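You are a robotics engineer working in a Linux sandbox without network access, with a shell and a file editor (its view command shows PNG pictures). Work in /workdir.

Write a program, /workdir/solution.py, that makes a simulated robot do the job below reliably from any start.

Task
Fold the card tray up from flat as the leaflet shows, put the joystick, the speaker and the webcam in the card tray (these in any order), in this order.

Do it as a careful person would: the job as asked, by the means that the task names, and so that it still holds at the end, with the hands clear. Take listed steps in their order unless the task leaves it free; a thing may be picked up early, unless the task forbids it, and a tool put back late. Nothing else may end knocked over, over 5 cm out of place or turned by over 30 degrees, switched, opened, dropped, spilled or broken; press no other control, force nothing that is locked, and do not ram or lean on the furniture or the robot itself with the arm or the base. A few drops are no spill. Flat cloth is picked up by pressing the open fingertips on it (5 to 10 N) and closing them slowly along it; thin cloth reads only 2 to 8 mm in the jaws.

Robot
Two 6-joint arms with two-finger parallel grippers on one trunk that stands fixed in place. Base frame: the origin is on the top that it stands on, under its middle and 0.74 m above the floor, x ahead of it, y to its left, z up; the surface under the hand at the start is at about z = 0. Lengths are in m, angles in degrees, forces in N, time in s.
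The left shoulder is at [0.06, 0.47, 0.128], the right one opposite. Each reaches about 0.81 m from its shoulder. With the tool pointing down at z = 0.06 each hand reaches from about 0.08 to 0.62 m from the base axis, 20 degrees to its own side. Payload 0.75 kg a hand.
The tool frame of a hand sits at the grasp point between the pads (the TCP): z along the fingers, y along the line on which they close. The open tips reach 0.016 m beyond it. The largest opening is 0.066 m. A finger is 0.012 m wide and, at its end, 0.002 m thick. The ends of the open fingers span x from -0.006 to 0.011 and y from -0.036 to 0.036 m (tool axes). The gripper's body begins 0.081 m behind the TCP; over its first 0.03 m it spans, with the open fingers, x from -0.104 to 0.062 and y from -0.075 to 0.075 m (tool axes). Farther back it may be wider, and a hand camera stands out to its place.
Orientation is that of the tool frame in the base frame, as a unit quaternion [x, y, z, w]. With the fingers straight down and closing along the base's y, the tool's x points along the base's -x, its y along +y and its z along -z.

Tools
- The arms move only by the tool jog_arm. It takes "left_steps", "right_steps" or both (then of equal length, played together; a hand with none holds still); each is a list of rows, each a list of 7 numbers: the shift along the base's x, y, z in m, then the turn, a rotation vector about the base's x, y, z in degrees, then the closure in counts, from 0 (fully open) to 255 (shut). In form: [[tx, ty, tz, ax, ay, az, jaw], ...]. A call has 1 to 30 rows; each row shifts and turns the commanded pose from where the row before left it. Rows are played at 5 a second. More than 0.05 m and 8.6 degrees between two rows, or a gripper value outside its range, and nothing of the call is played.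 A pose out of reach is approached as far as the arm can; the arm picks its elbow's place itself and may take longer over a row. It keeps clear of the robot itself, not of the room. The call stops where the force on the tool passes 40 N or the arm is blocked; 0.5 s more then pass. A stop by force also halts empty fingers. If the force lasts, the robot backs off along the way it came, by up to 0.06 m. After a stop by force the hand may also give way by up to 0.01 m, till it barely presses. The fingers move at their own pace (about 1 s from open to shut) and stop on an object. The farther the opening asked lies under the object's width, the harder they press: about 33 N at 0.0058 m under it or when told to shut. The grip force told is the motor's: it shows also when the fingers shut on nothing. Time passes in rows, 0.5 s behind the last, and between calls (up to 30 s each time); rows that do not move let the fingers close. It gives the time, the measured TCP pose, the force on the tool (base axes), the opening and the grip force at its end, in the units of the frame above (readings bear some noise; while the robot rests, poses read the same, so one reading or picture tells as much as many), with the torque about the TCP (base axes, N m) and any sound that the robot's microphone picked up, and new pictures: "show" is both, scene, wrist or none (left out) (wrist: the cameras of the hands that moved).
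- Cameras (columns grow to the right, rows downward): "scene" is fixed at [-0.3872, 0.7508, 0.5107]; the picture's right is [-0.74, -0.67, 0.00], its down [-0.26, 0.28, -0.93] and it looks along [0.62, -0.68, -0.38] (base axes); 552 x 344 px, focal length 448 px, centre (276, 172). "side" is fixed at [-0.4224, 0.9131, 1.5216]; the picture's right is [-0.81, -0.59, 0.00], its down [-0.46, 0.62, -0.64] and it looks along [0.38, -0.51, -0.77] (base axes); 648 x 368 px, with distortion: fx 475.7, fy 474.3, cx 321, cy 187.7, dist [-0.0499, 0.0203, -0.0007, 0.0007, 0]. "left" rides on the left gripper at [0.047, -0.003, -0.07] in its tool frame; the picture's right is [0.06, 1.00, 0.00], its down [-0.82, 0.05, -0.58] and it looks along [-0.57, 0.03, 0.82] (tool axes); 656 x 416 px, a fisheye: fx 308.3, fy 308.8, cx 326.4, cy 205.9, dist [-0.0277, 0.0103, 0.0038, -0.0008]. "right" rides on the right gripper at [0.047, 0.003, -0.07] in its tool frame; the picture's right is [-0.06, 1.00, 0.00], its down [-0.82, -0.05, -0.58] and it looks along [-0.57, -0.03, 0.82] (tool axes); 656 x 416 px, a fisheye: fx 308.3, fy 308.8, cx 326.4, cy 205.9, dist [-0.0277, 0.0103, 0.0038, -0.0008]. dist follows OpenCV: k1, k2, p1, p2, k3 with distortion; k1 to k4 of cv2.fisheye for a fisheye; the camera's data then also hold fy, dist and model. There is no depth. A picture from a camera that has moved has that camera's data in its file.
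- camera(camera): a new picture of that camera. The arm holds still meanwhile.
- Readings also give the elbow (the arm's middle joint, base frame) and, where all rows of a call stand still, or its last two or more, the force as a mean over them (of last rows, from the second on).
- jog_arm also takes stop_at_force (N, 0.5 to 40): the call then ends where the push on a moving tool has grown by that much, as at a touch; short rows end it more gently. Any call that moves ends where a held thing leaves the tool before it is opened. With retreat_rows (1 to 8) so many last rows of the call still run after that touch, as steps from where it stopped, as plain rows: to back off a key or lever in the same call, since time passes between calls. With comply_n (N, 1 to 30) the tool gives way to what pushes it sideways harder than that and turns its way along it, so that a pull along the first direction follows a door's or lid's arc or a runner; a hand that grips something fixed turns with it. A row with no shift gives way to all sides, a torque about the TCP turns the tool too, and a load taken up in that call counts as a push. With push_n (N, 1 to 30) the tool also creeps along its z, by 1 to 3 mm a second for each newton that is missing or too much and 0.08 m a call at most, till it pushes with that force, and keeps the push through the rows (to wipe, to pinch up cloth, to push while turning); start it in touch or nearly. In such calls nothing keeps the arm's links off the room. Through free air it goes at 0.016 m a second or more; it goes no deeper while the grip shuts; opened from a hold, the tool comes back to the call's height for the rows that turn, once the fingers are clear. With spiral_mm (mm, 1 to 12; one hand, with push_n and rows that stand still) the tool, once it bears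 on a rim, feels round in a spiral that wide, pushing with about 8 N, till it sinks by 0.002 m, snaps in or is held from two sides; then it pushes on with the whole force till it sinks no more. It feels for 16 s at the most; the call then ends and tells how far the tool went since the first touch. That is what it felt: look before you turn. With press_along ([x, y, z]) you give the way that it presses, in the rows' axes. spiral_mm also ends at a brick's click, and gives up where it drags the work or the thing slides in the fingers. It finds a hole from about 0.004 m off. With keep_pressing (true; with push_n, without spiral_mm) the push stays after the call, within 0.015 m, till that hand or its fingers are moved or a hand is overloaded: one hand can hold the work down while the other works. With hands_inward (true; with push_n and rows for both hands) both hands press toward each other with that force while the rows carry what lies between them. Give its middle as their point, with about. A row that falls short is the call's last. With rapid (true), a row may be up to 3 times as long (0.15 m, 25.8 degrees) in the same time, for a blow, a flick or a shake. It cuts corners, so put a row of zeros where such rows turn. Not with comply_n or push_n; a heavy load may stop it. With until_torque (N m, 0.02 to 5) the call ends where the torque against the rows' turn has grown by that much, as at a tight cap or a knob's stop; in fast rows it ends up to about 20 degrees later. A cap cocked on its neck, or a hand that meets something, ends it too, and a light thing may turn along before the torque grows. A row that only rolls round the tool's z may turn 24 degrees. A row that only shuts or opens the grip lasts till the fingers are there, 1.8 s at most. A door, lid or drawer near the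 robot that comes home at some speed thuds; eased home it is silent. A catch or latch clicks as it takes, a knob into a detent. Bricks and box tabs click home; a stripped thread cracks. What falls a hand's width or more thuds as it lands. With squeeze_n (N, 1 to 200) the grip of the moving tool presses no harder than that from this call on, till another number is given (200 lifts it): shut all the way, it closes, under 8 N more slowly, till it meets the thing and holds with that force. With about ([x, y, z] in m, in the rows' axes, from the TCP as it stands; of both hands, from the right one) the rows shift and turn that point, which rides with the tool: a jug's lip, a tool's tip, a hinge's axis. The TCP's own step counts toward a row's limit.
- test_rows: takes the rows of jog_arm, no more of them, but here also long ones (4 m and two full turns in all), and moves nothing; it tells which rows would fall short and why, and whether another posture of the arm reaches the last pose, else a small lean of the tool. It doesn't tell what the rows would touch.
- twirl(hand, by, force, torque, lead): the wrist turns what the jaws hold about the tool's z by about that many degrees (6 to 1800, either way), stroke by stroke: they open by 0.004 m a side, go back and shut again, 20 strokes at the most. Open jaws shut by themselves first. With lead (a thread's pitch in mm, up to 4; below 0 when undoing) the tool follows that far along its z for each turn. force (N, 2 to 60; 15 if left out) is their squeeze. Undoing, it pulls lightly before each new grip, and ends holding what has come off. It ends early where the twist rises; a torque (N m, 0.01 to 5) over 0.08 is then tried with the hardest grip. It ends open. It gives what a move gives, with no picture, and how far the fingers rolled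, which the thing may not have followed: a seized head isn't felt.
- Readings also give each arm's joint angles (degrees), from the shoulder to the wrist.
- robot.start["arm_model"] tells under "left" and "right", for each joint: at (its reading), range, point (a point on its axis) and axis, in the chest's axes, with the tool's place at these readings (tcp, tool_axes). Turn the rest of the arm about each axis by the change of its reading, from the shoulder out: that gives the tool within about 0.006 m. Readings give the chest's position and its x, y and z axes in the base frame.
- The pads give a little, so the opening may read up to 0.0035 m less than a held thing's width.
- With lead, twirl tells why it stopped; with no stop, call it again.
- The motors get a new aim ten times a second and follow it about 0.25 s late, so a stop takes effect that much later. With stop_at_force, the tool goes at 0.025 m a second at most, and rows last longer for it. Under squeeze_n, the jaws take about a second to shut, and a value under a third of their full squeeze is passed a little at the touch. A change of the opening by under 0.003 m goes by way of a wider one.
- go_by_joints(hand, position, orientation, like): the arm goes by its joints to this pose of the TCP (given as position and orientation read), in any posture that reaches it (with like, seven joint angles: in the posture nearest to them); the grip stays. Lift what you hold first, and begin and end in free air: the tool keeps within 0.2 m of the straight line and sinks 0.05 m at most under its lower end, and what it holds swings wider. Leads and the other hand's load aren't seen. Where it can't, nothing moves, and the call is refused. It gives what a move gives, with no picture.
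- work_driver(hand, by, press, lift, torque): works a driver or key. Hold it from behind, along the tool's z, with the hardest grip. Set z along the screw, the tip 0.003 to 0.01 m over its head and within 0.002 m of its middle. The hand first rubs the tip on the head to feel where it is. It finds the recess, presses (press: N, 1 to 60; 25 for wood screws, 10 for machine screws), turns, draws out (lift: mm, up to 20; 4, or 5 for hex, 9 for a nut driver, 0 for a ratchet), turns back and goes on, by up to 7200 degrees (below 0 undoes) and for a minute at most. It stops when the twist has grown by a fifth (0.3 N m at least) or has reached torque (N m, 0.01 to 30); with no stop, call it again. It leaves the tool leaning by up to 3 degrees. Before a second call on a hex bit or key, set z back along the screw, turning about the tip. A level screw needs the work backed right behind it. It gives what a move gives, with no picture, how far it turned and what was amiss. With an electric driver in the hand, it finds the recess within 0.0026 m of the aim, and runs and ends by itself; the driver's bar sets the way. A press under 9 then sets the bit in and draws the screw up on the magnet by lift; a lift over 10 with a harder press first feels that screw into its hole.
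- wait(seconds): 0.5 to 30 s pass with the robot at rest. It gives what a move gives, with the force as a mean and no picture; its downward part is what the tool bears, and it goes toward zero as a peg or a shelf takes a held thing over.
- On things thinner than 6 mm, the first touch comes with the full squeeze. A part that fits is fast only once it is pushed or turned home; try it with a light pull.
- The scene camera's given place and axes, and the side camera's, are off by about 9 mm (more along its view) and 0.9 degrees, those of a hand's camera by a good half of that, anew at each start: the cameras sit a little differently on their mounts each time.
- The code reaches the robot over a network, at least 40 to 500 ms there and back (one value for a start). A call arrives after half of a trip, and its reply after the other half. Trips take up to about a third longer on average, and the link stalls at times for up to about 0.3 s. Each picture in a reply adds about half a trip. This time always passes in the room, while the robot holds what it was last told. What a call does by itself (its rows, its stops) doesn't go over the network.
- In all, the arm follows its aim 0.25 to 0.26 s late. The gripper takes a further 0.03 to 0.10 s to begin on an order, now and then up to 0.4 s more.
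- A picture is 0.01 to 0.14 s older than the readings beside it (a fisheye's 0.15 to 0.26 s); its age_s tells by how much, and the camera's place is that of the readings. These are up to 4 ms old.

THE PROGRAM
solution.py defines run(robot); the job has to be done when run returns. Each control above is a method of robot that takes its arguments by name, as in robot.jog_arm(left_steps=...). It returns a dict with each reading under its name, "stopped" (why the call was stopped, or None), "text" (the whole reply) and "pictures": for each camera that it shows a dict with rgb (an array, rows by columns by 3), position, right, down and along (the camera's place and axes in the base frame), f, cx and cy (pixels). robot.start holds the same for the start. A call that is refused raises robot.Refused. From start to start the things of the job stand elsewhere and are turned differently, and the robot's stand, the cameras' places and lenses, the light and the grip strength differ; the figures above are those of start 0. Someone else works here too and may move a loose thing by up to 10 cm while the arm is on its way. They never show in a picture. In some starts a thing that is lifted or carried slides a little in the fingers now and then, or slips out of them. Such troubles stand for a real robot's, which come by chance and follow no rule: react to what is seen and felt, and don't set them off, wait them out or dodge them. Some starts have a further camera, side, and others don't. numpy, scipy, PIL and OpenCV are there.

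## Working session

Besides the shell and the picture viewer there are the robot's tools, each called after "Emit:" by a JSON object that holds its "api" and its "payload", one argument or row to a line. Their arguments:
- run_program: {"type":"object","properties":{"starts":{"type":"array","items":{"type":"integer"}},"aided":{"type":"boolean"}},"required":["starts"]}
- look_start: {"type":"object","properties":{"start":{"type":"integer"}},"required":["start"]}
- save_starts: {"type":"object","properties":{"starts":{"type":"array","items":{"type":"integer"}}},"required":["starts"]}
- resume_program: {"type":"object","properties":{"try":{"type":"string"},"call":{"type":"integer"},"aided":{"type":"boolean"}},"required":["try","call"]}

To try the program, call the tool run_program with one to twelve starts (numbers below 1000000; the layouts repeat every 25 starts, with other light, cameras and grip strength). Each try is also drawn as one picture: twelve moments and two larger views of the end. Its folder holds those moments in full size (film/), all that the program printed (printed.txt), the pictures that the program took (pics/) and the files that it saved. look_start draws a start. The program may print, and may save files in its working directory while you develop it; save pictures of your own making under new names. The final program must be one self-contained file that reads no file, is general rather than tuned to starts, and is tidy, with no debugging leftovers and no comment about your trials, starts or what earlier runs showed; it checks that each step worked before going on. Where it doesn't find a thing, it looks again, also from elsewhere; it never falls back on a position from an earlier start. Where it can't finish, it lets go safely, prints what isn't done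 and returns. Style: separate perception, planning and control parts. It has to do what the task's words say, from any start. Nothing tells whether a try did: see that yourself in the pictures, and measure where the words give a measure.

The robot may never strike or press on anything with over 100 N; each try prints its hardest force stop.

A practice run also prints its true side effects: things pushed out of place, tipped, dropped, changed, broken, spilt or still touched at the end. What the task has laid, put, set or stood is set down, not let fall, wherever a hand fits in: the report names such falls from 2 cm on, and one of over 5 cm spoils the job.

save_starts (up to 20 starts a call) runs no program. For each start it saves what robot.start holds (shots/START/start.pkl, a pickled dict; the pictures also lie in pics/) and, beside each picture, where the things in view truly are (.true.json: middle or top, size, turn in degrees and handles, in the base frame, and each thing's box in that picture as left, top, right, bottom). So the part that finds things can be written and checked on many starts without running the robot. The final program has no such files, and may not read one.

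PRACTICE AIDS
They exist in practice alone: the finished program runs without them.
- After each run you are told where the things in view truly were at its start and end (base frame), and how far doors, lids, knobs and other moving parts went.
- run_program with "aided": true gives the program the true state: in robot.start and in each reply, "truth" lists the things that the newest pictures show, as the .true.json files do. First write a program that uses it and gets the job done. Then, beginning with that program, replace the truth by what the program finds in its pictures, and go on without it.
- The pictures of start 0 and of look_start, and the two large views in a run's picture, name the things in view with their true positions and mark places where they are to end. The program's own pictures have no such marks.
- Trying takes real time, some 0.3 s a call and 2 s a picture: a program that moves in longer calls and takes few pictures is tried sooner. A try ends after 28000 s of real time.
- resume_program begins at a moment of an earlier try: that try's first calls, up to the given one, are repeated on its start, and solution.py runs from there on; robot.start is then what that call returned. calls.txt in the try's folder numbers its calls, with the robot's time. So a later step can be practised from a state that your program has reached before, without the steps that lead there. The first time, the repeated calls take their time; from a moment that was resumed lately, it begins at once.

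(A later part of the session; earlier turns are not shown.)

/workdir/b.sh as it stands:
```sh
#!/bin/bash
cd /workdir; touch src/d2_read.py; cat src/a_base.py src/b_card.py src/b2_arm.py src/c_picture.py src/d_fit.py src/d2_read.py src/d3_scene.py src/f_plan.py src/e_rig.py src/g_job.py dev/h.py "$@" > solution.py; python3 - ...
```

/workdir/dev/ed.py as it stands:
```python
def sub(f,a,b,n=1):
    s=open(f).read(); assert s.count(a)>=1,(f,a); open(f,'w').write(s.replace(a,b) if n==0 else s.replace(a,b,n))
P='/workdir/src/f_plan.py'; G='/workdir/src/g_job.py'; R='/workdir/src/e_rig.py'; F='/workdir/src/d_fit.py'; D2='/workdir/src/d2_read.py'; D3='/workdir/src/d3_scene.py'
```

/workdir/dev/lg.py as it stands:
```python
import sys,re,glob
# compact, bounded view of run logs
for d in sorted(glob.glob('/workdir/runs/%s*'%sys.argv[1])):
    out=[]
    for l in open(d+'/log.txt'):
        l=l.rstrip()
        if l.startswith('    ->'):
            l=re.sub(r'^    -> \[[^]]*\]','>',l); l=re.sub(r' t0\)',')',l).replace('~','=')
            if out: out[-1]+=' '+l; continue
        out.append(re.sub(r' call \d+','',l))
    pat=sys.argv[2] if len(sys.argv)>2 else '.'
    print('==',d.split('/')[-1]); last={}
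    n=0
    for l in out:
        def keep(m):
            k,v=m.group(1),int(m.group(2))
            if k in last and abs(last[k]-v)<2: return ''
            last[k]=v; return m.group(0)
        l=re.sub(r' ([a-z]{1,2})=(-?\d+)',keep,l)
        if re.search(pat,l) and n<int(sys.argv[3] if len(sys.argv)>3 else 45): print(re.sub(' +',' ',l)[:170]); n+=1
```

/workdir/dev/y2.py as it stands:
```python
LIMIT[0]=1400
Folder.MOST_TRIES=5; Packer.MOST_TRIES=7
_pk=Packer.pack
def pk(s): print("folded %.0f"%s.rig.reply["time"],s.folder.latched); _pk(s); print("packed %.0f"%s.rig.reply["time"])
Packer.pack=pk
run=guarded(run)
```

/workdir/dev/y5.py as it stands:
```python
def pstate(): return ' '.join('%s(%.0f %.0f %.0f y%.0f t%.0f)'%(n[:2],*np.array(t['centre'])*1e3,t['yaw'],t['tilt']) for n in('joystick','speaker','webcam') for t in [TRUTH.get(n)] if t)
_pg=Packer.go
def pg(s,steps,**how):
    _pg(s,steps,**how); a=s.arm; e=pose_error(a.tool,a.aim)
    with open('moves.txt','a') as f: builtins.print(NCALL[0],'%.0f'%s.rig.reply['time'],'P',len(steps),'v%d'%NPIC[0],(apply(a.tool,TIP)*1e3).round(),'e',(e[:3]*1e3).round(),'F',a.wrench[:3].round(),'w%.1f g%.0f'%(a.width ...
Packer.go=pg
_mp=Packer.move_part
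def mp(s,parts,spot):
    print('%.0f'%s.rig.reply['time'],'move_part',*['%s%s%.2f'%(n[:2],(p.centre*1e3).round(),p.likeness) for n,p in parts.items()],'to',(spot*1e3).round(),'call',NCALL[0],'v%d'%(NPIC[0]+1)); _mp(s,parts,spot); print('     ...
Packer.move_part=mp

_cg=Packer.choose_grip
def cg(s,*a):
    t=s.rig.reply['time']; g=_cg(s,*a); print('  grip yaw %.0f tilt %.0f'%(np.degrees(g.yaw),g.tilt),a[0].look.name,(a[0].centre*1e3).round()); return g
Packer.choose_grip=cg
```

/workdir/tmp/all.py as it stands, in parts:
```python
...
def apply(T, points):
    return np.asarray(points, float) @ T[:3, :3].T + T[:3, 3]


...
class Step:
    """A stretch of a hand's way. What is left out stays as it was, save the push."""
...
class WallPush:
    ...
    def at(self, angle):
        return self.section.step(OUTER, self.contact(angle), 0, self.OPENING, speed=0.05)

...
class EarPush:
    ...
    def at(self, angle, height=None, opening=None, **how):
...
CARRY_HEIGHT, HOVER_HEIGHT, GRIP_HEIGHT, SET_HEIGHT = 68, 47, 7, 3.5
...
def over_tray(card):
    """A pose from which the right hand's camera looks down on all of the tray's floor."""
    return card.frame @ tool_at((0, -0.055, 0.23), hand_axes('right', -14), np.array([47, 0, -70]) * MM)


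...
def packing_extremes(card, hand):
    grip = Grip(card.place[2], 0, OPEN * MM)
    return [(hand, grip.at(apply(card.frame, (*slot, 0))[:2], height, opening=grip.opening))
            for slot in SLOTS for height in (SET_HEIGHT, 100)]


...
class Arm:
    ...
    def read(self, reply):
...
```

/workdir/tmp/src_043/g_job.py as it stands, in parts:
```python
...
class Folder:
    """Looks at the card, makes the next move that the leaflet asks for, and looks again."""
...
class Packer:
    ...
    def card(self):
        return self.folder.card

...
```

View /workdir/tmp/p1.png

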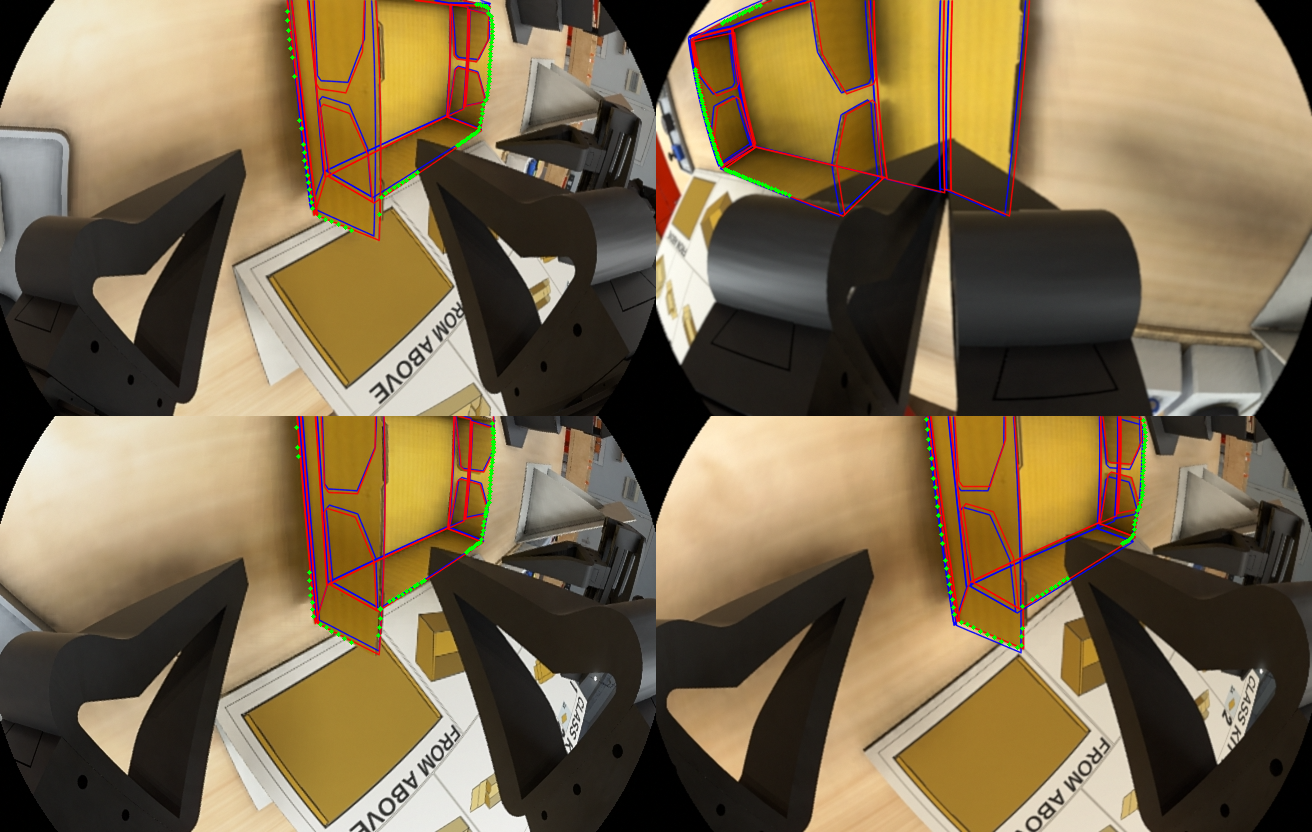

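```bash
cd /workdir && cat > dev/y6.py <<'E'
Folder.fold=Folder.inspect
E
./b.sh dev/y1.py dev/y5.py dev/y6.py dev/y2.py
```

```text
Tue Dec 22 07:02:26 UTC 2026
```

Emit:
{"api": "run_program", "payload": {
  "starts": [15,23,5,3,17,11,7,22],
  "aided": true
}}

```text
start 15: the program ran to its end; ended at 126 s after 51 calls; force stops 0; side effects: none; picture: runs/044_start15/film.png
truly, at the start (base frame, m): card tray middle [0.137, -0.043, 0.001], turned -93.0 degrees; joystick middle [0.287, -0.361, 0.02], turned 87.0 degrees; card tray inside top [0.141, -0.043, 0.002], turned -93.0 degrees; speaker middle [0.223, -0.357, 0.014], turned 87.0 degrees; webcam middle [0.155, -0.353, 0.018], turned 87.0 degrees; purple plug middle [0.536, 0.459, 0.007], turned 90.0 degrees; yellow plug middle [0.538, 0.517, 0.007], turned 90.0 degrees; purple plug middle [0.536, 0.401, 0.007], turned 90.0 degrees; kit parts tray middle [0.227, -0.357, 0.006], turned 87.0 degrees; yellow plug middle [0.538, 0.575, 0.007], turned 90.0 degrees; wiring chart middle [0.286, 0.72, 0.133], turned 90.0 degrees; white plug middle [0.536, 0.633, 0.007], turned 90.0 degrees; purple lead middle [0.648, 0.43, 0.003]; white plug middle [0.536, 0.691, 0.007], turned 90.0 degrees; yellow lead middle [0.648, 0.546, 0.003]; folding leaflet middle [0.414, -0.068, 0.133], turned -89.0 degrees
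truly, at the end (base frame, m): card tray middle [0.135, -0.044, 0.001], turned -93.0 degrees; joystick middle [0.136, 0.007, 0.018], turned 92.0 degrees; card tray inside top [0.139, -0.044, 0.002], turned -93.0 degrees; speaker middle [0.13, -0.094, 0.012], turned 84.0 degrees; webcam middle [0.134, -0.048, 0.016], turned 95.0 degrees; card tray right inner wall middle [0.124, -0.214, 0.001], turned to -0.0 degrees (shut 90.0, open 0.0); card tray right wall top middle [0.126, -0.189, 0.001], turned to -0.0 degrees (shut 90.0, open 0.0); card tray right outer wall middle [0.127, -0.163, 0.001], turned to 0.1 degrees (shut 90.0, open 0.0); card tray right back ear middle [0.215, -0.171, 0.001], turned to 0.1 degrees (shut 90.0, open 0.0); card tray left inner wall middle [0.145, 0.127, 0.001], turned to -0.0 degrees (shut 90.0, open 0.0); kit parts tray middle [0.227, -0.357, 0.006], turned 87.0 degrees; card tray left wall top middle [0.143, 0.101, 0.001], turned to -0.0 degrees (shut 90.0, open 0.0); card tray right front ear middle [0.039, -0.161, 0.001], turned to 0.1 degrees (shut 90.0, open 0.0); card tray left outer wall middle [0.142, 0.076, 0.001], turned to 0.1 degrees (shut 90.0, open 0.0); card tray left back ear middle [0.23, 0.073, 0.001], turned to 0.1 degrees (shut 90.0, open 0.0); card tray left front ear middle [0.054, 0.084, 0.001], turned to 0.1 degrees (shut 90.0, open 0.0)
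truly, parts that move: card tray right inner wall turns from 90 (shut) to 0 (open) degrees: 0 at the start, 0 to 0 on the way, -0 at the end; card tray right wall top turns from 90 (shut) to 0 (open) degrees: 0 at the start, 0 to 0 on the way, -0 at the end; card tray right outer wall turns from 90 (shut) to 0 (open) degrees: 0 at the start, 0 to 0.1 on the way, 0.1 at the end; card tray right back ear turns from 90 (shut) to 0 (open) degrees: 0 at the start, 0 to 0.1 on the way, 0.1 at the end; card tray right front ear turns from 90 (shut) to 0 (open) degrees: 0 at the start, 0 to 0.1 on the way, 0.1 at the end; card tray left inner wall turns from 90 (shut) to 0 (open) degrees: 0 at the start, 0 to 0 on the way, -0 at the end; card tray left wall top turns from 90 (shut) to 0 (open) degrees: 0 at the start, 0 to 0 on the way, -0 at the end; card tray left outer wall turns from 90 (shut) to 0 (open) degrees: 0 at the start, 0 to 0.1 on the way, 0.1 at the end

start 23: the program ran to its end; ended at 124 s after 54 calls; force stops 0; side effects: none; picture: runs/044_start23/film.png
truly, at the start (base frame, m): card tray middle [0.138, 0.02, 0.001], turned -93.0 degrees; joystick middle [0.285, -0.293, 0.02], turned 121.0 degrees; card tray inside top [0.142, 0.019, 0.002], turned -93.0 degrees; speaker middle [0.23, -0.326, 0.014], turned 121.0 degrees; webcam middle [0.172, -0.361, 0.018], turned 121.0 degrees; kit parts tray middle [0.234, -0.324, 0.006], turned 121.0 degrees; purple plug middle [0.536, 0.451, 0.007], turned 90.0 degrees; purple plug middle [0.536, 0.509, 0.007], turned 90.0 degrees; yellow plug middle [0.538, 0.567, 0.007], turned 90.0 degrees; wiring chart middle [0.286, 0.77, 0.133], turned 90.0 degrees; white plug middle [0.536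, 0.683, 0.007], turned 90.0 degrees; purple lead middle [0.648, 0.48, 0.003]; yellow lead middle [0.648, 0.596, 0.003]; card tray right back ear middle [0.219, -0.107, 0.001], turned to 0.0 degrees (shut 90.0, open 0.0); white plug middle [0.536, 0.741, 0.007], turned 90.0 degrees; card tray right inner wall middle [0.129, -0.151, 0.001], turned to 0.0 degrees (shut 90.0, open 0.0)
truly, at the end (base frame, m): card tray middle [0.142, 0.022, 0.001], turned -95.0 degrees; joystick middle [0.145, 0.071, 0.018], turned 85.0 degrees; card tray inside top [0.146, 0.022, 0.002], turned -95.0 degrees; speaker middle [0.135, -0.029, 0.012], turned 116.0 degrees; webcam middle [0.14, 0.018, 0.016], turned 175.0 degrees; card tray left inner wall middle [0.157, 0.192, 0.001], turned to -0.0 degrees (shut 90.0, open 0.0); card tray left wall top middle [0.155, 0.167, 0.001], turned to -0.0 degrees (shut 90.0, open 0.0); card tray right inner wall middle [0.126, -0.148, 0.001], turned to -0.0 degrees (shut 90.0, open 0.0); card tray left outer wall middle [0.152, 0.141, 0.001], turned to 0.0 degrees (shut 90.0, open 0.0); kit parts tray middle [0.233, -0.323, 0.006], turned 121.0 degrees; card tray right wall top middle [0.129, -0.123, 0.001], turned to -0.0 degrees (shut 90.0, open 0.0); card tray left front ear middle [0.065, 0.152, 0.001], turned to 0.0 degrees (shut 90.0, open 0.0); card tray left back ear middle [0.24, 0.136, 0.001], turned to 0.0 degrees (shut 90.0, open 0.0); card tray right back ear middle [0.218, -0.108, 0.001], turned to 0.0 degrees (shut 90.0, open 0.0); card tray right outer wall middle [0.131, -0.097, 0.001], turned to 0.0 degrees (shut 90.0, open 0.0); card tray right front ear middle [0.043, -0.092, 0.001], turned to 0.0 degrees (shut 90.0, open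 0.0)
truly, parts that move: card tray right back ear turns from 90 (shut) to 0 (open) degrees: 0 at the start, 0 to 0 on the way, 0 at the end; card tray right inner wall turns from 90 (shut) to 0 (open) degrees: 0 at the start, 0 to 0 on the way, -0 at the end; card tray left inner wall turns from 90 (shut) to 0 (open) degrees: 0 at the start, 0 to 0 on the way, -0 at the end; card tray left wall top turns from 90 (shut) to 0 (open) degrees: 0 at the start, 0 to 0 on the way, -0 at the end; card tray left outer wall turns from 90 (shut) to 0 (open) degrees: 0 at the start, 0 to 0 on the way, 0 at the end; card tray right wall top turns from 90 (shut) to 0 (open) degrees: 0 at the start, 0 to 0 on the way, -0 at the end; card tray left back ear turns from 90 (shut) to 0 (open) degrees: 0 at the start, 0 to 0 on the way, 0 at the end; card tray left front ear turns from 90 (shut) to 0 (open) degrees: 0 at the start, 0 to 0 on the way, 0 at the end

start 5: the program ran to its end; ended at 122 s after 53 calls; force stops 0; side effects: none; picture: runs/044_start5/film.png
truly, at the start (base frame, m): card tray middle [0.165, 0.062, 0.001], turned -90.0 degrees; joystick middle [0.184, -0.221, 0.02], turned 136.0 degrees; card tray inside top [0.169, 0.062, 0.002], turned -90.0 degrees; speaker middle [0.139, -0.267, 0.014], turned 136.0 degrees; webcam middle [0.092, -0.316, 0.018], turned 136.0 degrees; card tray right back ear middle [0.253, -0.06, 0.001], turned to 0.0 degrees (shut 90.0, open 0.0); folding leaflet middle [0.425, 0.086, 0.133], turned -97.0 degrees; card tray back wall middle [0.255, 0.062, 0.001], turned to 0.0 degrees (shut 90.0, open 0.0); card tray right outer wall middle [0.165, -0.057, 0.001], turned to 0.0 degrees (shut 90.0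, open 0.0); card tray right wall top middle [0.165, -0.083, 0.001], turned to 0.0 degrees (shut 90.0, open 0.0); card tray right inner wall middle [0.165, -0.109, 0.001], turned to 0.0 degrees (shut 90.0, open 0.0); card tray left back ear middle [0.253, 0.184, 0.001], turned to 0.0 degrees (shut 90.0, open 0.0); card tray right front ear middle [0.077, -0.06, 0.001], turned to 0.0 degrees (shut 90.0, open 0.0); card tray front wall middle [0.075, 0.062, 0.001], turned to 0.0 degrees (shut 90.0, open 0.0); card tray left outer wall middle [0.165, 0.181, 0.001], turned to 0.0 degrees (shut 90.0, open 0.0); card tray left wall top middle [0.165, 0.207, 0.001], turned to 0.0 degrees (shut 90.0, open 0.0)
truly, at the end (base frame, m): card tray middle [0.112, 0.059, 0.001], turned -89.0 degrees; joystick middle [0.109, 0.11, 0.018], turned 91.0 degrees; card tray inside top [0.116, 0.059, 0.002], turned -89.0 degrees; speaker middle [0.111, 0.007, 0.012], turned 137.0 degrees; webcam middle [0.108, 0.057, 0.016], turned -179.0 degrees; kit parts tray middle [0.142, -0.264, 0.006], turned 136.0 degrees; card tray left inner wall middle [0.109, 0.23, 0.001], turned to -0.0 degrees (shut 90.0, open 0.0); card tray left wall top middle [0.109, 0.204, 0.001], turned to -0.0 degrees (shut 90.0, open 0.0); card tray left back ear middle [0.198, 0.183, 0.001], turned to 0.2 degrees (shut 90.0, open 0.0); card tray left outer wall middle [0.11, 0.179, 0.001], turned to 0.0 degrees (shut 90.0, open 0.0); card tray right inner wall middle [0.114, -0.111, 0.001], turned to -0.0 degrees (shut 90.0, open 0.0); card tray left front ear middle [0.021, 0.18, 0.001], turned to 0.1 degrees (shut 90.0, open 0.0); card tray right wall top middle [0.114, -0.086, 0.001], turned to -0.0 degrees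 (shut 90.0, open 0.0); card tray right back ear middle [0.202, -0.062, 0.001], turned to 0.3 degrees (shut 90.0, open 0.0); card tray back wall middle [0.201, 0.061, 0.001], turned to 0.4 degrees (shut 90.0, open 0.0); card tray right outer wall middle [0.114, -0.06, 0.001], turned to 0.1 degrees (shut 90.0, open 0.0)
truly, parts that move: card tray right back ear turns from 90 (shut) to 0 (open) degrees: 0 at the start, 0 to 0.3 on the way, 0.3 at the end; card tray back wall turns from 90 (shut) to 0 (open) degrees: 0 at the start, 0 to 0.4 on the way, 0.4 at the end; card tray right outer wall turns from 90 (shut) to 0 (open) degrees: 0 at the start, 0 to 0.2 on the way, 0.1 at the end; card tray right wall top turns from 90 (shut) to 0 (open) degrees: 0 at the start, 0 to 0 on the way, -0 at the end; card tray right inner wall turns from 90 (shut) to 0 (open) degrees: 0 at the start, 0 to 0 on the way, -0 at the end; card tray left back ear turns from 90 (shut) to 0 (open) degrees: 0 at the start, 0 to 0.2 on the way, 0.2 at the end; card tray right front ear turns from 90 (shut) to 0 (open) degrees: 0 at the start, 0 to 0.3 on the way, 0.3 at the end; card tray front wall turns from 90 (shut) to 0 (open) degrees: 0 at the start, 0 to 0.2 on the way, 0.2 at the end

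start 3: the program ran to its end; ended at 135 s after 78 calls; force stops 0; side effects: none; picture: runs/044_start3/film.png
truly, at the start (base frame, m): card tray middle [0.13, 0.1, 0.001], turned -90.0 degrees; joystick middle [0.032, -0.176, 0.02], turned -177.0 degrees; card tray inside top [0.134, 0.1, 0.002], turned -90.0 degrees; speaker middle [0.035, -0.24, 0.014], turned -177.0 degrees; webcam middle [0.038, -0.308, 0.018], turned -177.0 degrees; purple plug middle [0.536, 0.501, 0.007], turned 90.0 degrees; purple plug middle [0.536, 0.559, 0.007], turned 90.0 degrees; purple lead middle [0.648, 0.53, 0.003]; card tray left back ear middle [0.218, 0.222, 0.001], turned to 0.0 degrees (shut 90.0, open 0.0); yellow lead middle [0.648, 0.646, 0.003]; wiring chart middle [0.286, 0.82, 0.133], turned 90.0 degrees; card tray left inner wall middle [0.13, 0.271, 0.001], turned to 0.0 degrees (shut 90.0, open 0.0); card tray left wall top middle [0.13, 0.245, 0.001], turned to 0.0 degrees (shut 90.0, open 0.0); white plug middle [0.536, 0.791, 0.007], turned 90.0 degrees
truly, at the end (base frame, m): card tray middle [0.129, 0.085, 0.001], turned -90.0 degrees; joystick middle [0.032, -0.176, 0.02], turned -177.0 degrees; card tray inside top [0.133, 0.085, 0.002], turned -90.0 degrees; speaker middle [0.035, -0.24, 0.014], turned -177.0 degrees; webcam middle [0.038, -0.308, 0.018], turned -177.0 degrees; card tray left inner wall middle [0.129, 0.256, 0.002], turned to -0.0 degrees (shut 90.0, open 0.0); card tray left wall top middle [0.129, 0.23, 0.001], turned to -0.0 degrees (shut 90.0, open 0.0); card tray left outer wall middle [0.129, 0.204, 0.001], turned to 0.4 degrees (shut 90.0, open 0.0); card tray left back ear middle [0.217, 0.207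, 0.001], turned to 0.0 degrees (shut 90.0, open 0.0); card tray left front ear middle [0.041, 0.208, 0.001], turned to 0.0 degrees (shut 90.0, open 0.0); kit parts tray middle [0.035, -0.236, 0.006], turned -177.0 degrees; card tray right inner wall middle [0.128, -0.086, 0.001], turned to -0.0 degrees (shut 90.0, open 0.0); card tray back wall middle [0.218, 0.085, 0.001], turned to 0.0 degrees (shut 90.0, open 0.0); card tray right wall top middle [0.128, -0.06, 0.001], turned to -0.0 degrees (shut 90.0, open 0.0); card tray front wall middle [0.039, 0.085, 0.001], turned to 0.2 degrees (shut 90.0, open 0.0); card tray right outer wall middle [0.128, -0.034, 0.001], turned to 0.0 degrees (shut 90.0, open 0.0)
truly, parts that move: card tray left back ear turns from 90 (shut) to 0 (open) degrees: 0 at the start, 0 to 0 on the way, 0 at the end; card tray left inner wall turns from 90 (shut) to 0 (open) degrees: 0 at the start, 0 to 0 on the way, -0 at the end; card tray left wall top turns from 90 (shut) to 0 (open) degrees: 0 at the start, 0 to 0 on the way, -0 at the end; card tray left outer wall turns from 90 (shut) to 0 (open) degrees: 0 at the start, 0 to 0.4 on the way, 0.4 at the end; card tray left front ear turns from 90 (shut) to 0 (open) degrees: 0 at the start, 0 to 0 on the way, 0 at the end; card tray back wall turns from 90 (shut) to 0 (open) degrees: 0 at the start, 0 to 0 on the way, 0 at the end; card tray right inner wall turns from 90 (shut) to 0 (open) degrees: 0 at the start, 0 to 0 on the way, -0 at the end; card tray front wall turns from 90 (shut) to 0 (open) degrees: 0 at the start, 0 to 0.2 on the way, 0.2 at the end

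start 17: the program ran to its end; ended at 136 s after 78 calls; force stops 0; side effects: none; picture: runs/044_start17/film.png
truly, at the start (base frame, m): card tray middle [0.129, 0.107, 0.001], turned -88.0 degrees; joystick middle [0.289, -0.291, 0.02], turned 76.0 degrees; card tray inside top [0.133, 0.107, 0.002], turned -88.0 degrees; speaker middle [0.227, -0.275, 0.014], turned 76.0 degrees; webcam middle [0.161, -0.259, 0.018], turned 76.0 degrees; folding leaflet middle [0.395, 0.137, 0.133], turned -83.0 degrees; card tray right back ear middle [0.221, -0.012, 0.001], turned to 0.0 degrees (shut 90.0, open 0.0); card tray back wall middle [0.218, 0.11, 0.001], turned to 0.0 degrees (shut 90.0, open 0.0); card tray right outer wall middle [0.133, -0.012, 0.001], turned to 0.0 degrees (shut 90.0, open 0.0); card tray right wall top middle [0.134, -0.038, 0.001], turned to 0.0 degrees (shut 90.0, open 0.0); card tray right inner wall middle [0.135, -0.063, 0.001], turned to 0.0 degrees (shut 90.0, open 0.0); card tray left back ear middle [0.213, 0.233, 0.001], turned to 0.0 degrees (shut 90.0, open 0.0); card tray right front ear middle [0.045, -0.018, 0.001], turned to 0.0 degrees (shut 90.0, open 0.0); kit parts tray middle [0.23, -0.276, 0.006], turned 76.0 degrees; card tray front wall middle [0.039, 0.104, 0.001], turned to 0.0 degrees (shut 90.0, open 0.0); card tray left outer wall middle [0.125, 0.227, 0.001], turned to 0.0 degrees (shut 90.0, open 0.0)
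truly, at the end (base frame, m): card tray middle [0.133, 0.088, 0.001], turned -89.0 degrees; joystick middle [0.289, -0.291, 0.02], turned 76.0 degrees; card tray inside top [0.137, 0.088, 0.002], turned -89.0 degrees; speaker middle [0.227, -0.275, 0.014], turned 76.0 degrees; webcam middle [0.161, -0.259, 0.018], turned 76.0 degrees; card tray left wall top middle [0.13, 0.234, 0.001], turned to 0.0 degrees (shut 90.0, open 0.0); card tray left inner wall middle [0.13, 0.259, 0.001], turned to -0.0 degrees (shut 90.0, open 0.0); card tray left outer wall middle [0.131, 0.208, 0.001], turned to 0.1 degrees (shut 90.0, open 0.0); kit parts tray middle [0.23, -0.276, 0.006], turned 76.0 degrees; card tray left back ear middle [0.219, 0.213, 0.001], turned to 0.1 degrees (shut 90.0, open 0.0); card tray left front ear middle [0.043, 0.209, 0.001], turned to 0.0 degrees (shut 90.0, open 0.0); card tray back wall middle [0.223, 0.09, 0.001], turned to 0.1 degrees (shut 90.0, open 0.0); card tray right inner wall middle [0.137, -0.082, 0.001], turned to -0.0 degrees (shut 90.0, open 0.0); card tray right wall top middle [0.137, -0.057, 0.001], turned to -0.0 degrees (shut 90.0, open 0.0); folding leaflet middle [0.395, 0.137, 0.133], turned -83.0 degrees; card tray front wall middle [0.044, 0.086, 0.001], turned to 0.2 degrees (shut 90.0, open 0.0)
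truly, parts that move: card tray right back ear turns from 90 (shut) to 0 (open) degrees: 0 at the start, 0 to 0.2 on the way, 0.2 at the end; card tray back wall turns from 90 (shut) to 0 (open) degrees: 0 at the start, 0 to 0.1 on the way, 0.1 at the end; card tray right outer wall turns from 90 (shut) to 0 (open) degrees: 0 at the start, 0 to 0.1 on the way, 0.1 at the end; card tray right wall top turns from 90 (shut) to 0 (open) degrees: 0 at the start, 0 to 0 on the way, -0 at the end; card tray right inner wall turns from 90 (shut) to 0 (open) degrees: 0 at the start, 0 to 0 on the way, -0 at the end; card tray left back ear turns from 90 (shut) to 0 (open) degrees: 0 at the start, 0 to 0.1 on the way, 0.1 at the end; card tray right front ear turns from 90 (shut) to 0 (open) degrees: 0 at the start, 0 to 0 on the way, -0 at the end; card tray front wall turns from 90 (shut) to 0 (open) degrees: 0 at the start, 0 to 0.2 on the way, 0.2 at the end

start 11: the program ran to its end; ended at 117 s after 75 calls; force stops 0; side effects: none; picture: runs/044_start11/film.png
truly, at the start (base frame, m): card tray middle [0.161, 0.107, 0.001], turned -93.0 degrees; joystick middle [0.04, -0.258, 0.02], turned -54.0 degrees; card tray inside top [0.165, 0.107, 0.002], turned -93.0 degrees; speaker middle [0.092, -0.22, 0.014], turned -54.0 degrees; webcam middle [0.147, -0.18, 0.018], turned -54.0 degrees; folding leaflet middle [0.387, 0.1, 0.133], turned -100.0 degrees; card tray right back ear middle [0.241, -0.021, 0.001], turned to 0.0 degrees (shut 90.0, open 0.0); card tray back wall middle [0.25, 0.102, 0.001], turned to 0.0 degrees (shut 90.0, open 0.0); card tray right outer wall middle [0.153, -0.012, 0.001], turned to 0.0 degrees (shut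 90.0, open 0.0); card tray right wall top middle [0.152, -0.038, 0.001], turned to 0.0 degrees (shut 90.0, open 0.0); card tray right inner wall middle [0.15, -0.063, 0.001], turned to 0.0 degrees (shut 90.0, open 0.0); card tray left back ear middle [0.256, 0.224, 0.001], turned to 0.0 degrees (shut 90.0, open 0.0); card tray right front ear middle [0.065, -0.01, 0.001], turned to 0.0 degrees (shut 90.0, open 0.0); card tray front wall middle [0.071, 0.112, 0.001], turned to 0.0 degrees (shut 90.0, open 0.0); card tray left outer wall middle [0.168, 0.226, 0.001], turned to 0.0 degrees (shut 90.0, open 0.0); card tray left wall top middle [0.17, 0.252, 0.001], turned to 0.0 degrees (shut 90.0, open 0.0)
truly, at the end (base frame, m): card tray middle [0.109, 0.092, 0.001], turned -91.0 degrees; joystick middle [0.04, -0.258, 0.02], turned -54.0 degrees; card tray inside top [0.113, 0.092, 0.002], turned -91.0 degrees; speaker middle [0.092, -0.22, 0.014], turned -54.0 degrees; webcam middle [0.147, -0.18, 0.018], turned -54.0 degrees; card tray left wall top middle [0.113, 0.237, 0.001], turned to 0.0 degrees (shut 90.0, open 0.0); card tray left inner wall middle [0.114, 0.262, 0.001], turned to 0.0 degrees (shut 90.0, open 0.0); card tray left outer wall middle [0.112, 0.211, 0.001], turned to 0.1 degrees (shut 90.0, open 0.0); card tray left back ear middle [0.2, 0.212, 0.001], turned to 0.0 degrees (shut 90.0, open 0.0); kit parts tray middle [0.088, -0.223, 0.006], turned -54.0 degrees; card tray left front ear middle [0.024, 0.216, 0.001], turned to 0.1 degrees (shut 90.0, open 0.0); card tray back wall middle [0.199, 0.09, 0.001], turned to 0.5 degrees (shut 90.0, open 0.0); card tray right inner wall middle [0.105, -0.079, 0.001], turned to -0.0 degrees (shut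 90.0, open 0.0); card tray right wall top middle [0.106, -0.053, 0.001], turned to -0.0 degrees (shut 90.0, open 0.0); card tray front wall middle [0.02, 0.094, 0.001], turned to 0.3 degrees (shut 90.0, open 0.0); card tray right back ear middle [0.194, -0.033, 0.001], turned to 0.3 degrees (shut 90.0, open 0.0)
truly, parts that move: card tray right back ear turns from 90 (shut) to 0 (open) degrees: 0 at the start, 0 to 0.3 on the way, 0.3 at the end; card tray back wall turns from 90 (shut) to 0 (open) degrees: 0 at the start, 0 to 0.5 on the way, 0.5 at the end; card tray right outer wall turns from 90 (shut) to 0 (open) degrees: 0 at the start, 0 to 0.1 on the way, 0.1 at the end; card tray right wall top turns from 90 (shut) to 0 (open) degrees: 0 at the start, 0 to 0 on the way, -0 at the end; card tray right inner wall turns from 90 (shut) to 0 (open) degrees: 0 at the start, 0 to 0 on the way, -0 at the end; card tray left back ear turns from 90 (shut) to 0 (open) degrees: 0 at the start, 0 to 0 on the way, 0 at the end; card tray right front ear turns from 90 (shut) to 0 (open) degrees: 0 at the start, 0 to 0.3 on the way, 0.3 at the end; card tray front wall turns from 90 (shut) to 0 (open) degrees: 0 at the start, 0 to 0.3 on the way, 0.3 at the end

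start 7: the program ran to its end; ended at 117 s after 75 calls; force stops 0; side effects: none; picture: runs/044_start7/film.png
truly, at the start (base frame, m): card tray middle [0.152, 0.112, 0.001], turned -99.0 degrees; joystick middle [0.112, -0.312, 0.02], turned -34.0 degrees; card tray inside top [0.156, 0.112, 0.002], turned -99.0 degrees; speaker middle [0.147, -0.259, 0.014], turned -34.0 degrees; webcam middle [0.185, -0.202, 0.018], turned -34.0 degrees; folding leaflet middle [0.402, 0.08, 0.133], turned -80.0 degrees; card tray right back ear middle [0.221, -0.022, 0.001], turned to 0.0 degrees (shut 90.0, open 0.0); card tray back wall middle [0.241, 0.099, 0.001], turned to 0.0 degrees (shut 90.0, open 0.0); card tray right outer wall middle [0.134, -0.006, 0.001], turned to 0.0 degrees (shut 90.0, open 0.0); card tray right wall top middle [0.13, -0.031, 0.001], turned to 0.0 degrees (shut 90.0, open 0.0); card tray right inner wall middle [0.127, -0.056, 0.001], turned to 0.0 degrees (shut 90.0, open 0.0); card tray left back ear middle [0.257, 0.22, 0.001], turned to 0.0 degrees (shut 90.0, open 0.0); card tray right front ear middle [0.047, 0.004, 0.001], turned to 0.0 degrees (shut 90.0, open 0.0); card tray left outer wall middle [0.17, 0.23, 0.001], turned to 0.0 degrees (shut 90.0, open 0.0); card tray front wall middle [0.064, 0.126, 0.001], turned to 0.0 degrees (shut 90.0, open 0.0); card tray left wall top middle [0.174, 0.256, 0.001], turned to 0.0 degrees (shut 90.0, open 0.0)
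truly, at the end (base frame, m): card tray middle [0.108, 0.093, 0.001], turned -96.0 degrees; joystick middle [0.112, -0.312, 0.02], turned -34.0 degrees; card tray inside top [0.112, 0.092, 0.002], turned -96.0 degrees; speaker middle [0.147, -0.259, 0.014], turned -34.0 degrees; webcam middle [0.185, -0.202, 0.018], turned -34.0 degrees; kit parts tray middle [0.145, -0.262, 0.006], turned -34.0 degrees; card tray left wall top middle [0.122, 0.237, 0.001], turned to 0.0 degrees (shut 90.0, open 0.0); card tray left inner wall middle [0.125, 0.263, 0.001], turned to 0.0 degrees (shut 90.0, open 0.0); card tray left outer wall middle [0.12, 0.212, 0.001], turned to 0.1 degrees (shut 90.0, open 0.0); card tray left back ear middle [0.208, 0.206, 0.001], turned to 0.0 degrees (shut 90.0, open 0.0); card tray left front ear middle [0.032, 0.223, 0.001], turned to 0.0 degrees (shut 90.0, open 0.0); card tray back wall middle [0.197, 0.084, 0.001], turned to 0.3 degrees (shut 90.0, open 0.0); card tray right inner wall middle [0.092, -0.077, 0.001], turned to 0.0 degrees (shut 90.0, open 0.0); card tray front wall middle [0.019, 0.101, 0.001], turned to 0.2 degrees (shut 90.0, open 0.0); card tray right wall top middle [0.094, -0.052, 0.001], turned to 0.0 degrees (shut 90.0, open 0.0); card tray right back ear middle [0.184, -0.038, 0.001], turned to 0.2 degrees (shut 90.0, open 0.0)
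truly, parts that move: card tray right back ear turns from 90 (shut) to 0 (open) degrees: 0 at the start, 0 to 0.2 on the way, 0.2 at the end; card tray back wall turns from 90 (shut) to 0 (open) degrees: 0 at the start, 0 to 0.3 on the way, 0.3 at the end; card tray right outer wall turns from 90 (shut) to 0 (open) degrees: 0 at the start, 0 to 0 on the way, 0 at the end; card tray right wall top turns from 90 (shut) to 0 (open) degrees: 0 at the start, 0 to 0 on the way, 0 at the end; card tray right inner wall turns from 90 (shut) to 0 (open) degrees: 0 at the start, 0 to 0 on the way, 0 at the end; card tray left back ear turns from 90 (shut) to 0 (open) degrees: 0 at the start, 0 to 0 on the way, 0 at the end; card tray right front ear turns from 90 (shut) to 0 (open) degrees: 0 at the start, 0 to 0.2 on the way, 0.2 at the end; card tray left outer wall turns from 90 (shut) to 0 (open) degrees: 0 at the start, 0 to 0.1 on the way, 0.1 at the end

start 22: the program ran to its end; ended at 146 s after 53 calls; force stops 0; side effects: none; picture: runs/044_start22/film.png
truly, at the start (base frame, m): card tray middle [0.149, 0.066, 0.001], turned -90.0 degrees; joystick middle [0.215, -0.236, 0.02], turned -115.0 degrees; card tray inside top [0.153, 0.066, 0.002], turned -90.0 degrees; speaker middle [0.273, -0.263, 0.014], turned -115.0 degrees; webcam middle [0.335, -0.291, 0.018], turned -115.0 degrees; purple plug middle [0.536, 0.501, 0.007], turned 90.0 degrees; purple plug middle [0.536, 0.559, 0.007], turned 90.0 degrees; purple lead middle [0.648, 0.53, 0.003]; kit parts tray middle [0.27, -0.261, 0.006], turned -115.0 degrees; folding leaflet middle [0.367, 0.124, 0.133], turned -88.0 degrees; yellow lead middle [0.648, 0.646, 0.003];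 card tray left back ear middle [0.237, 0.188, 0.001], turned to 0.0 degrees (shut 90.0, open 0.0); wiring chart middle [0.286, 0.82, 0.133], turned 90.0 degrees; card tray left inner wall middle [0.149, 0.237, 0.001], turned to 0.0 degrees (shut 90.0, open 0.0); card tray right back ear middle [0.236, -0.057, 0.001], turned to 0.0 degrees (shut 90.0, open 0.0); card tray right inner wall middle [0.148, -0.105, 0.001], turned to 0.0 degrees (shut 90.0, open 0.0)
truly, at the end (base frame, m): card tray middle [0.112, 0.061, 0.001], turned -90.0 degrees; joystick middle [0.112, 0.009, 0.018], turned -92.0 degrees; card tray inside top [0.116, 0.061, 0.002], turned -90.0 degrees; speaker middle [0.108, 0.06, 0.012], turned -114.0 degrees; webcam middle [0.112, 0.111, 0.016], turned -91.0 degrees; card tray left inner wall middle [0.112, 0.232, 0.001], turned to 0.0 degrees (shut 90.0, open 0.0); card tray left wall top middle [0.112, 0.206, 0.001], turned to 0.0 degrees (shut 90.0, open 0.0); card tray left back ear middle [0.2, 0.184, 0.001], turned to 0.0 degrees (shut 90.0, open 0.0); card tray left outer wall middle [0.112, 0.181, 0.001], turned to 0.1 degrees (shut 90.0, open 0.0); kit parts tray middle [0.27, -0.261, 0.006], turned -115.0 degrees; card tray right inner wall middle [0.112, -0.11, 0.001], turned to -0.0 degrees (shut 90.0, open 0.0); card tray left front ear middle [0.024, 0.184, 0.001], turned to 0.1 degrees (shut 90.0, open 0.0); card tray right wall top middle [0.112, -0.084, 0.001], turned to -0.0 degrees (shut 90.0, open 0.0); folding leaflet middle [0.367, 0.124, 0.133], turned -88.0 degrees; card tray back wall middle [0.202, 0.061, 0.001], turned to 0.3 degrees (shut 90.0, open 0.0); card tray right back ear middle [0.2, -0.061, 0.001], turned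 to 0.2 degrees (shut 90.0, open 0.0)
truly, parts that move: card tray left back ear turns from 90 (shut) to 0 (open) degrees: 0 at the start, 0 to 0 on the way, 0 at the end; card tray left inner wall turns from 90 (shut) to 0 (open) degrees: 0 at the start, 0 to 0 on the way, 0 at the end; card tray right back ear turns from 90 (shut) to 0 (open) degrees: 0 at the start, 0 to 0.2 on the way, 0.2 at the end; card tray right inner wall turns from 90 (shut) to 0 (open) degrees: 0 at the start, 0 to 0 on the way, -0 at the end; card tray left wall top turns from 90 (shut) to 0 (open) degrees: 0 at the start, 0 to 0 on the way, 0 at the end; card tray left outer wall turns from 90 (shut) to 0 (open) degrees: 0 at the start, 0 to 0.1 on the way, 0.1 at the end; card tray left front ear turns from 90 (shut) to 0 (open) degrees: 0 at the start, 0 to 0.1 on the way, 0.1 at the end; card tray right wall top turns from 90 (shut) to 0 (open) degrees: 0 at the start, 0 to 0 on the way, -0 at the end
```

```bash
cd /workdir; python3 dev/lg.py 044 . 16 | cut -c1-150
```

```text
== 044_start11
misfit 0.32 10 > (161 107 1 y-3)
folded 27 set()
27 slide [110. 90. 0.] v13 > (109 92 1 y-1)
packing: a pose is out of reach > (109 92 1 y-1)
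packing: a pose is out of reach > (109 92 1 y-1)
packing: a pose is out of reach > (109 92 1 y-1)
packing: a pose is out of reach > (109 92 1 y-1)
packing: a pose is out of reach > (109 92 1 y-1)
packing: a pose is out of reach > (109 92 1 y-1)
packing: a pose is out of reach > (109 92 1 y-1)
Not done (too many tries); not in the tray: joystick, speaker, webcam.
== 044_start15
misfit 0.40 10 > (137 -43 1 y-3)
folded 27 set()
42 move_part jo[ 295. -355.]0.89 sp[ 231. -354.]0.82 we[ 162. -351.]0.77 to [139. 13.] v16
 grip yaw 0 tilt 0 joystick [ 295. -355.] > jo(137 8 18 y92) sp(223 -357 14 y87) we(155 -353 18 y87)
72 move_part sp[ 232. -353.]0.85 we[ 163. -351.]0.78 to [133. -91.] v21
 grip yaw 0 tilt 0 speaker [ 232. -353.] > jo(137 7 18 y92) sp(131 -94 12 y84) we(155 -353 18 y87)
100 move_part we[ 163. -351.]0.79 to [135. -45.] v26
 grip yaw -7 tilt -15 webcam [ 163. -351.] > jo(136 7 18 y92) sp(130 -94 12 y84) we(134 -48 16 y95)
packed 122
== 044_start17
misfit 0.27 9 > (129 107 1 y2)
folded 28 set()
28 slide [125. 90. 0.] v13 > (130 85 1 y1)
37 slide [130. 90. 0.] v15 > (133 88 1 y1)
packing: a pose is out of reach > (133 88 1 y1)
packing: a pose is out of reach > (133 88 1 y1)
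packing: a pose is out of reach > (133 88 1 y1)
packing: a pose is out of reach > (133 88 1 y1)
packing: a pose is out of reach > (133 88 1 y1)
packing: a pose is out of reach > (133 88 1 y1)
packing: a pose is out of reach > (133 88 1 y1)
Not done (too many tries); not in the tray: joystick, speaker, webcam.
== 044_start22
misfit 0.31 10 > (149 66 1 y0)
folded 30 set()
30 slide [110. 60. 0.] v13 > (113 62 1 y0)
49 move_part jo[ 221. -235.]0.90 sp[ 279. -262.]0.82 we[ 341. -290.]0.80 to [115. 114.] v17
 grip yaw -22 tilt 15 webcam [ 341. -290.] > jo(215 -236 20 y-115) sp(273 -263 14 y-115) we(113 111 16 y-91)
82 move_part jo[ 219. -236.]0.90 sp[ 279. -261.]0.77 to [115. 62.] v21
 grip yaw 0 tilt 0 speaker [ 279. -261.] > jo(215 -236 20 y-115) sp(108 61 12 y-114) we(113 111 16 y-91)
114 move_part jo[ 221. -235.]0.89 to [115. 10.] v25
 grip yaw -22 tilt 0 joystick [ 221. -235.] > jo(112 9 18 y-92) sp(108 60 12 y-114) we(112 111 16 y-91)
packed 141
== 044_start23
misfit 0.37 10 > (138 20 1 y-3)
folded 26 set()
26 slide [145. 20. -12.] v13 > (141 22 1 y-5)
43 move_part jo[ 286. -295.]0.89 sp[ 230. -328.]0.89 we[ 170. -363.]0.81 to [150. 72.] v18
 grip yaw 30 tilt 0 joystick [ 286. -295.] > jo(144 71 18 y85) sp(231 -326 14 y121) we(172 -361 18 y121)
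72 move_part sp[ 230. -328.]0.88 we[ 170. -363.]0.81 to [140. -31.] v23
 grip yaw 0 tilt 0 speaker [ 230. -328.] > jo(144 71 18 y85) sp(135 -29 12 y116) we(172 -361 18 y121)
98 move_part we[ 170. -364.]0.80 to [145. 15.] v28
 grip yaw -60 tilt -15 webcam [ 170. -364.] > jo(145 71 18 y85) sp(135 -29 12 y116) we(140 18 16 y175)
packed 120
== 044_start3
misfit 0.35 9 > (130 100 1 y0)
folded 26 set()
26 slide [130. 80. 0.] v13 > (132 81 1 y0)
38 slide [130. 80. 0.] v15 > (129 85 1 y0)
packing: a pose is out of reach > (129 85 1 y0)
packing: a pose is out of reach > (129 85 1 y0)
packing: a pose is out of reach > (129 85 1 y0)
packing: a pose is out of reach > (129 85 1 y0)
packing: a pose is out of reach > (129 85 1 y0)
packing: a pose is out of reach > (129 85 1 y0)
packing: a pose is out of reach > (129 85 1 y0)
Not done (too many tries); not in the tray: joystick, speaker, webcam.
== 044_start5
misfit 0.30 10 > (165 62 1 y0)
folded 26 set()
26 slide [110. 60. 0.] v13 > (114 60 1 y1)
42 move_part jo[ 183. -223.]0.89 sp[ 137. -268.]0.89 we[ 89. -317.]0.83 to [115. 113.] v17
 grip yaw 45 tilt 15 joystick [ 183. -223.] > jo(109 110 18 y91) sp(140 -267 14 y136) we(93 -316 18 y136)
70 move_part sp[ 138. -267.]0.87 we[ 88. -318.]0.83 to [113. 8.] v21
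 grip yaw 0 tilt 0 speaker [ 138. -267.] > jo(109 110 18 y91) sp(111 7 12 y137) we(93 -316 18 y136)
95 move_part we[ 88. -316.]0.83 to [113. 54.] v25
 grip yaw -45 tilt -15 webcam [ 88. -316.] > jo(109 110 18 y91) sp(111 7 12 y137) we(108 57 16 y-179)
packed 118
== 044_start7
misfit 0.20 10 > (152 112 1 y-9)
folded 26 set()
26 slide [110. 90. 0.] v13 > (108 93 1 y-6)
packing: a pose is out of reach > (108 93 1 y-6)
packing: a pose is out of reach > (108 93 1 y-6)
packing: a pose is out of reach > (108 93 1 y-6)
packing: a pose is out of reach > (108 93 1 y-6)
packing: a pose is out of reach > (108 93 1 y-6)
packing: a pose is out of reach > (108 93 1 y-6)
packing: a pose is out of reach > (108 93 1 y-6)
Not done (too many tries); not in the tray: joystick, speaker, webcam.
```

```bash
cd /workdir && cat > tmp/e.py <<'E'
exec(open('/workdir/dev/ed.py').read())
sub(P,"""    return [(hand, grip.at(apply(card.frame, (*slot, 0))[:2], height, opening=grip.opening))
            for slot in SLOTS for height in (SET_HEIGHT, 100)]
""","""    steps = [grip.at(apply(card.frame, (*slot, 0))[:2], height, opening=grip.opening)
             for slot in SLOTS for height in (SET_HEIGHT, 100)]
    return [(hand, step) for step in steps + [Step(over_tray(card), grip.opening)]]
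""")
E
python3 tmp/e.py; ./b.sh dev/y1.py dev/y5.py dev/y2.py
```

```text
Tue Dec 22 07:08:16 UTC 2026
```

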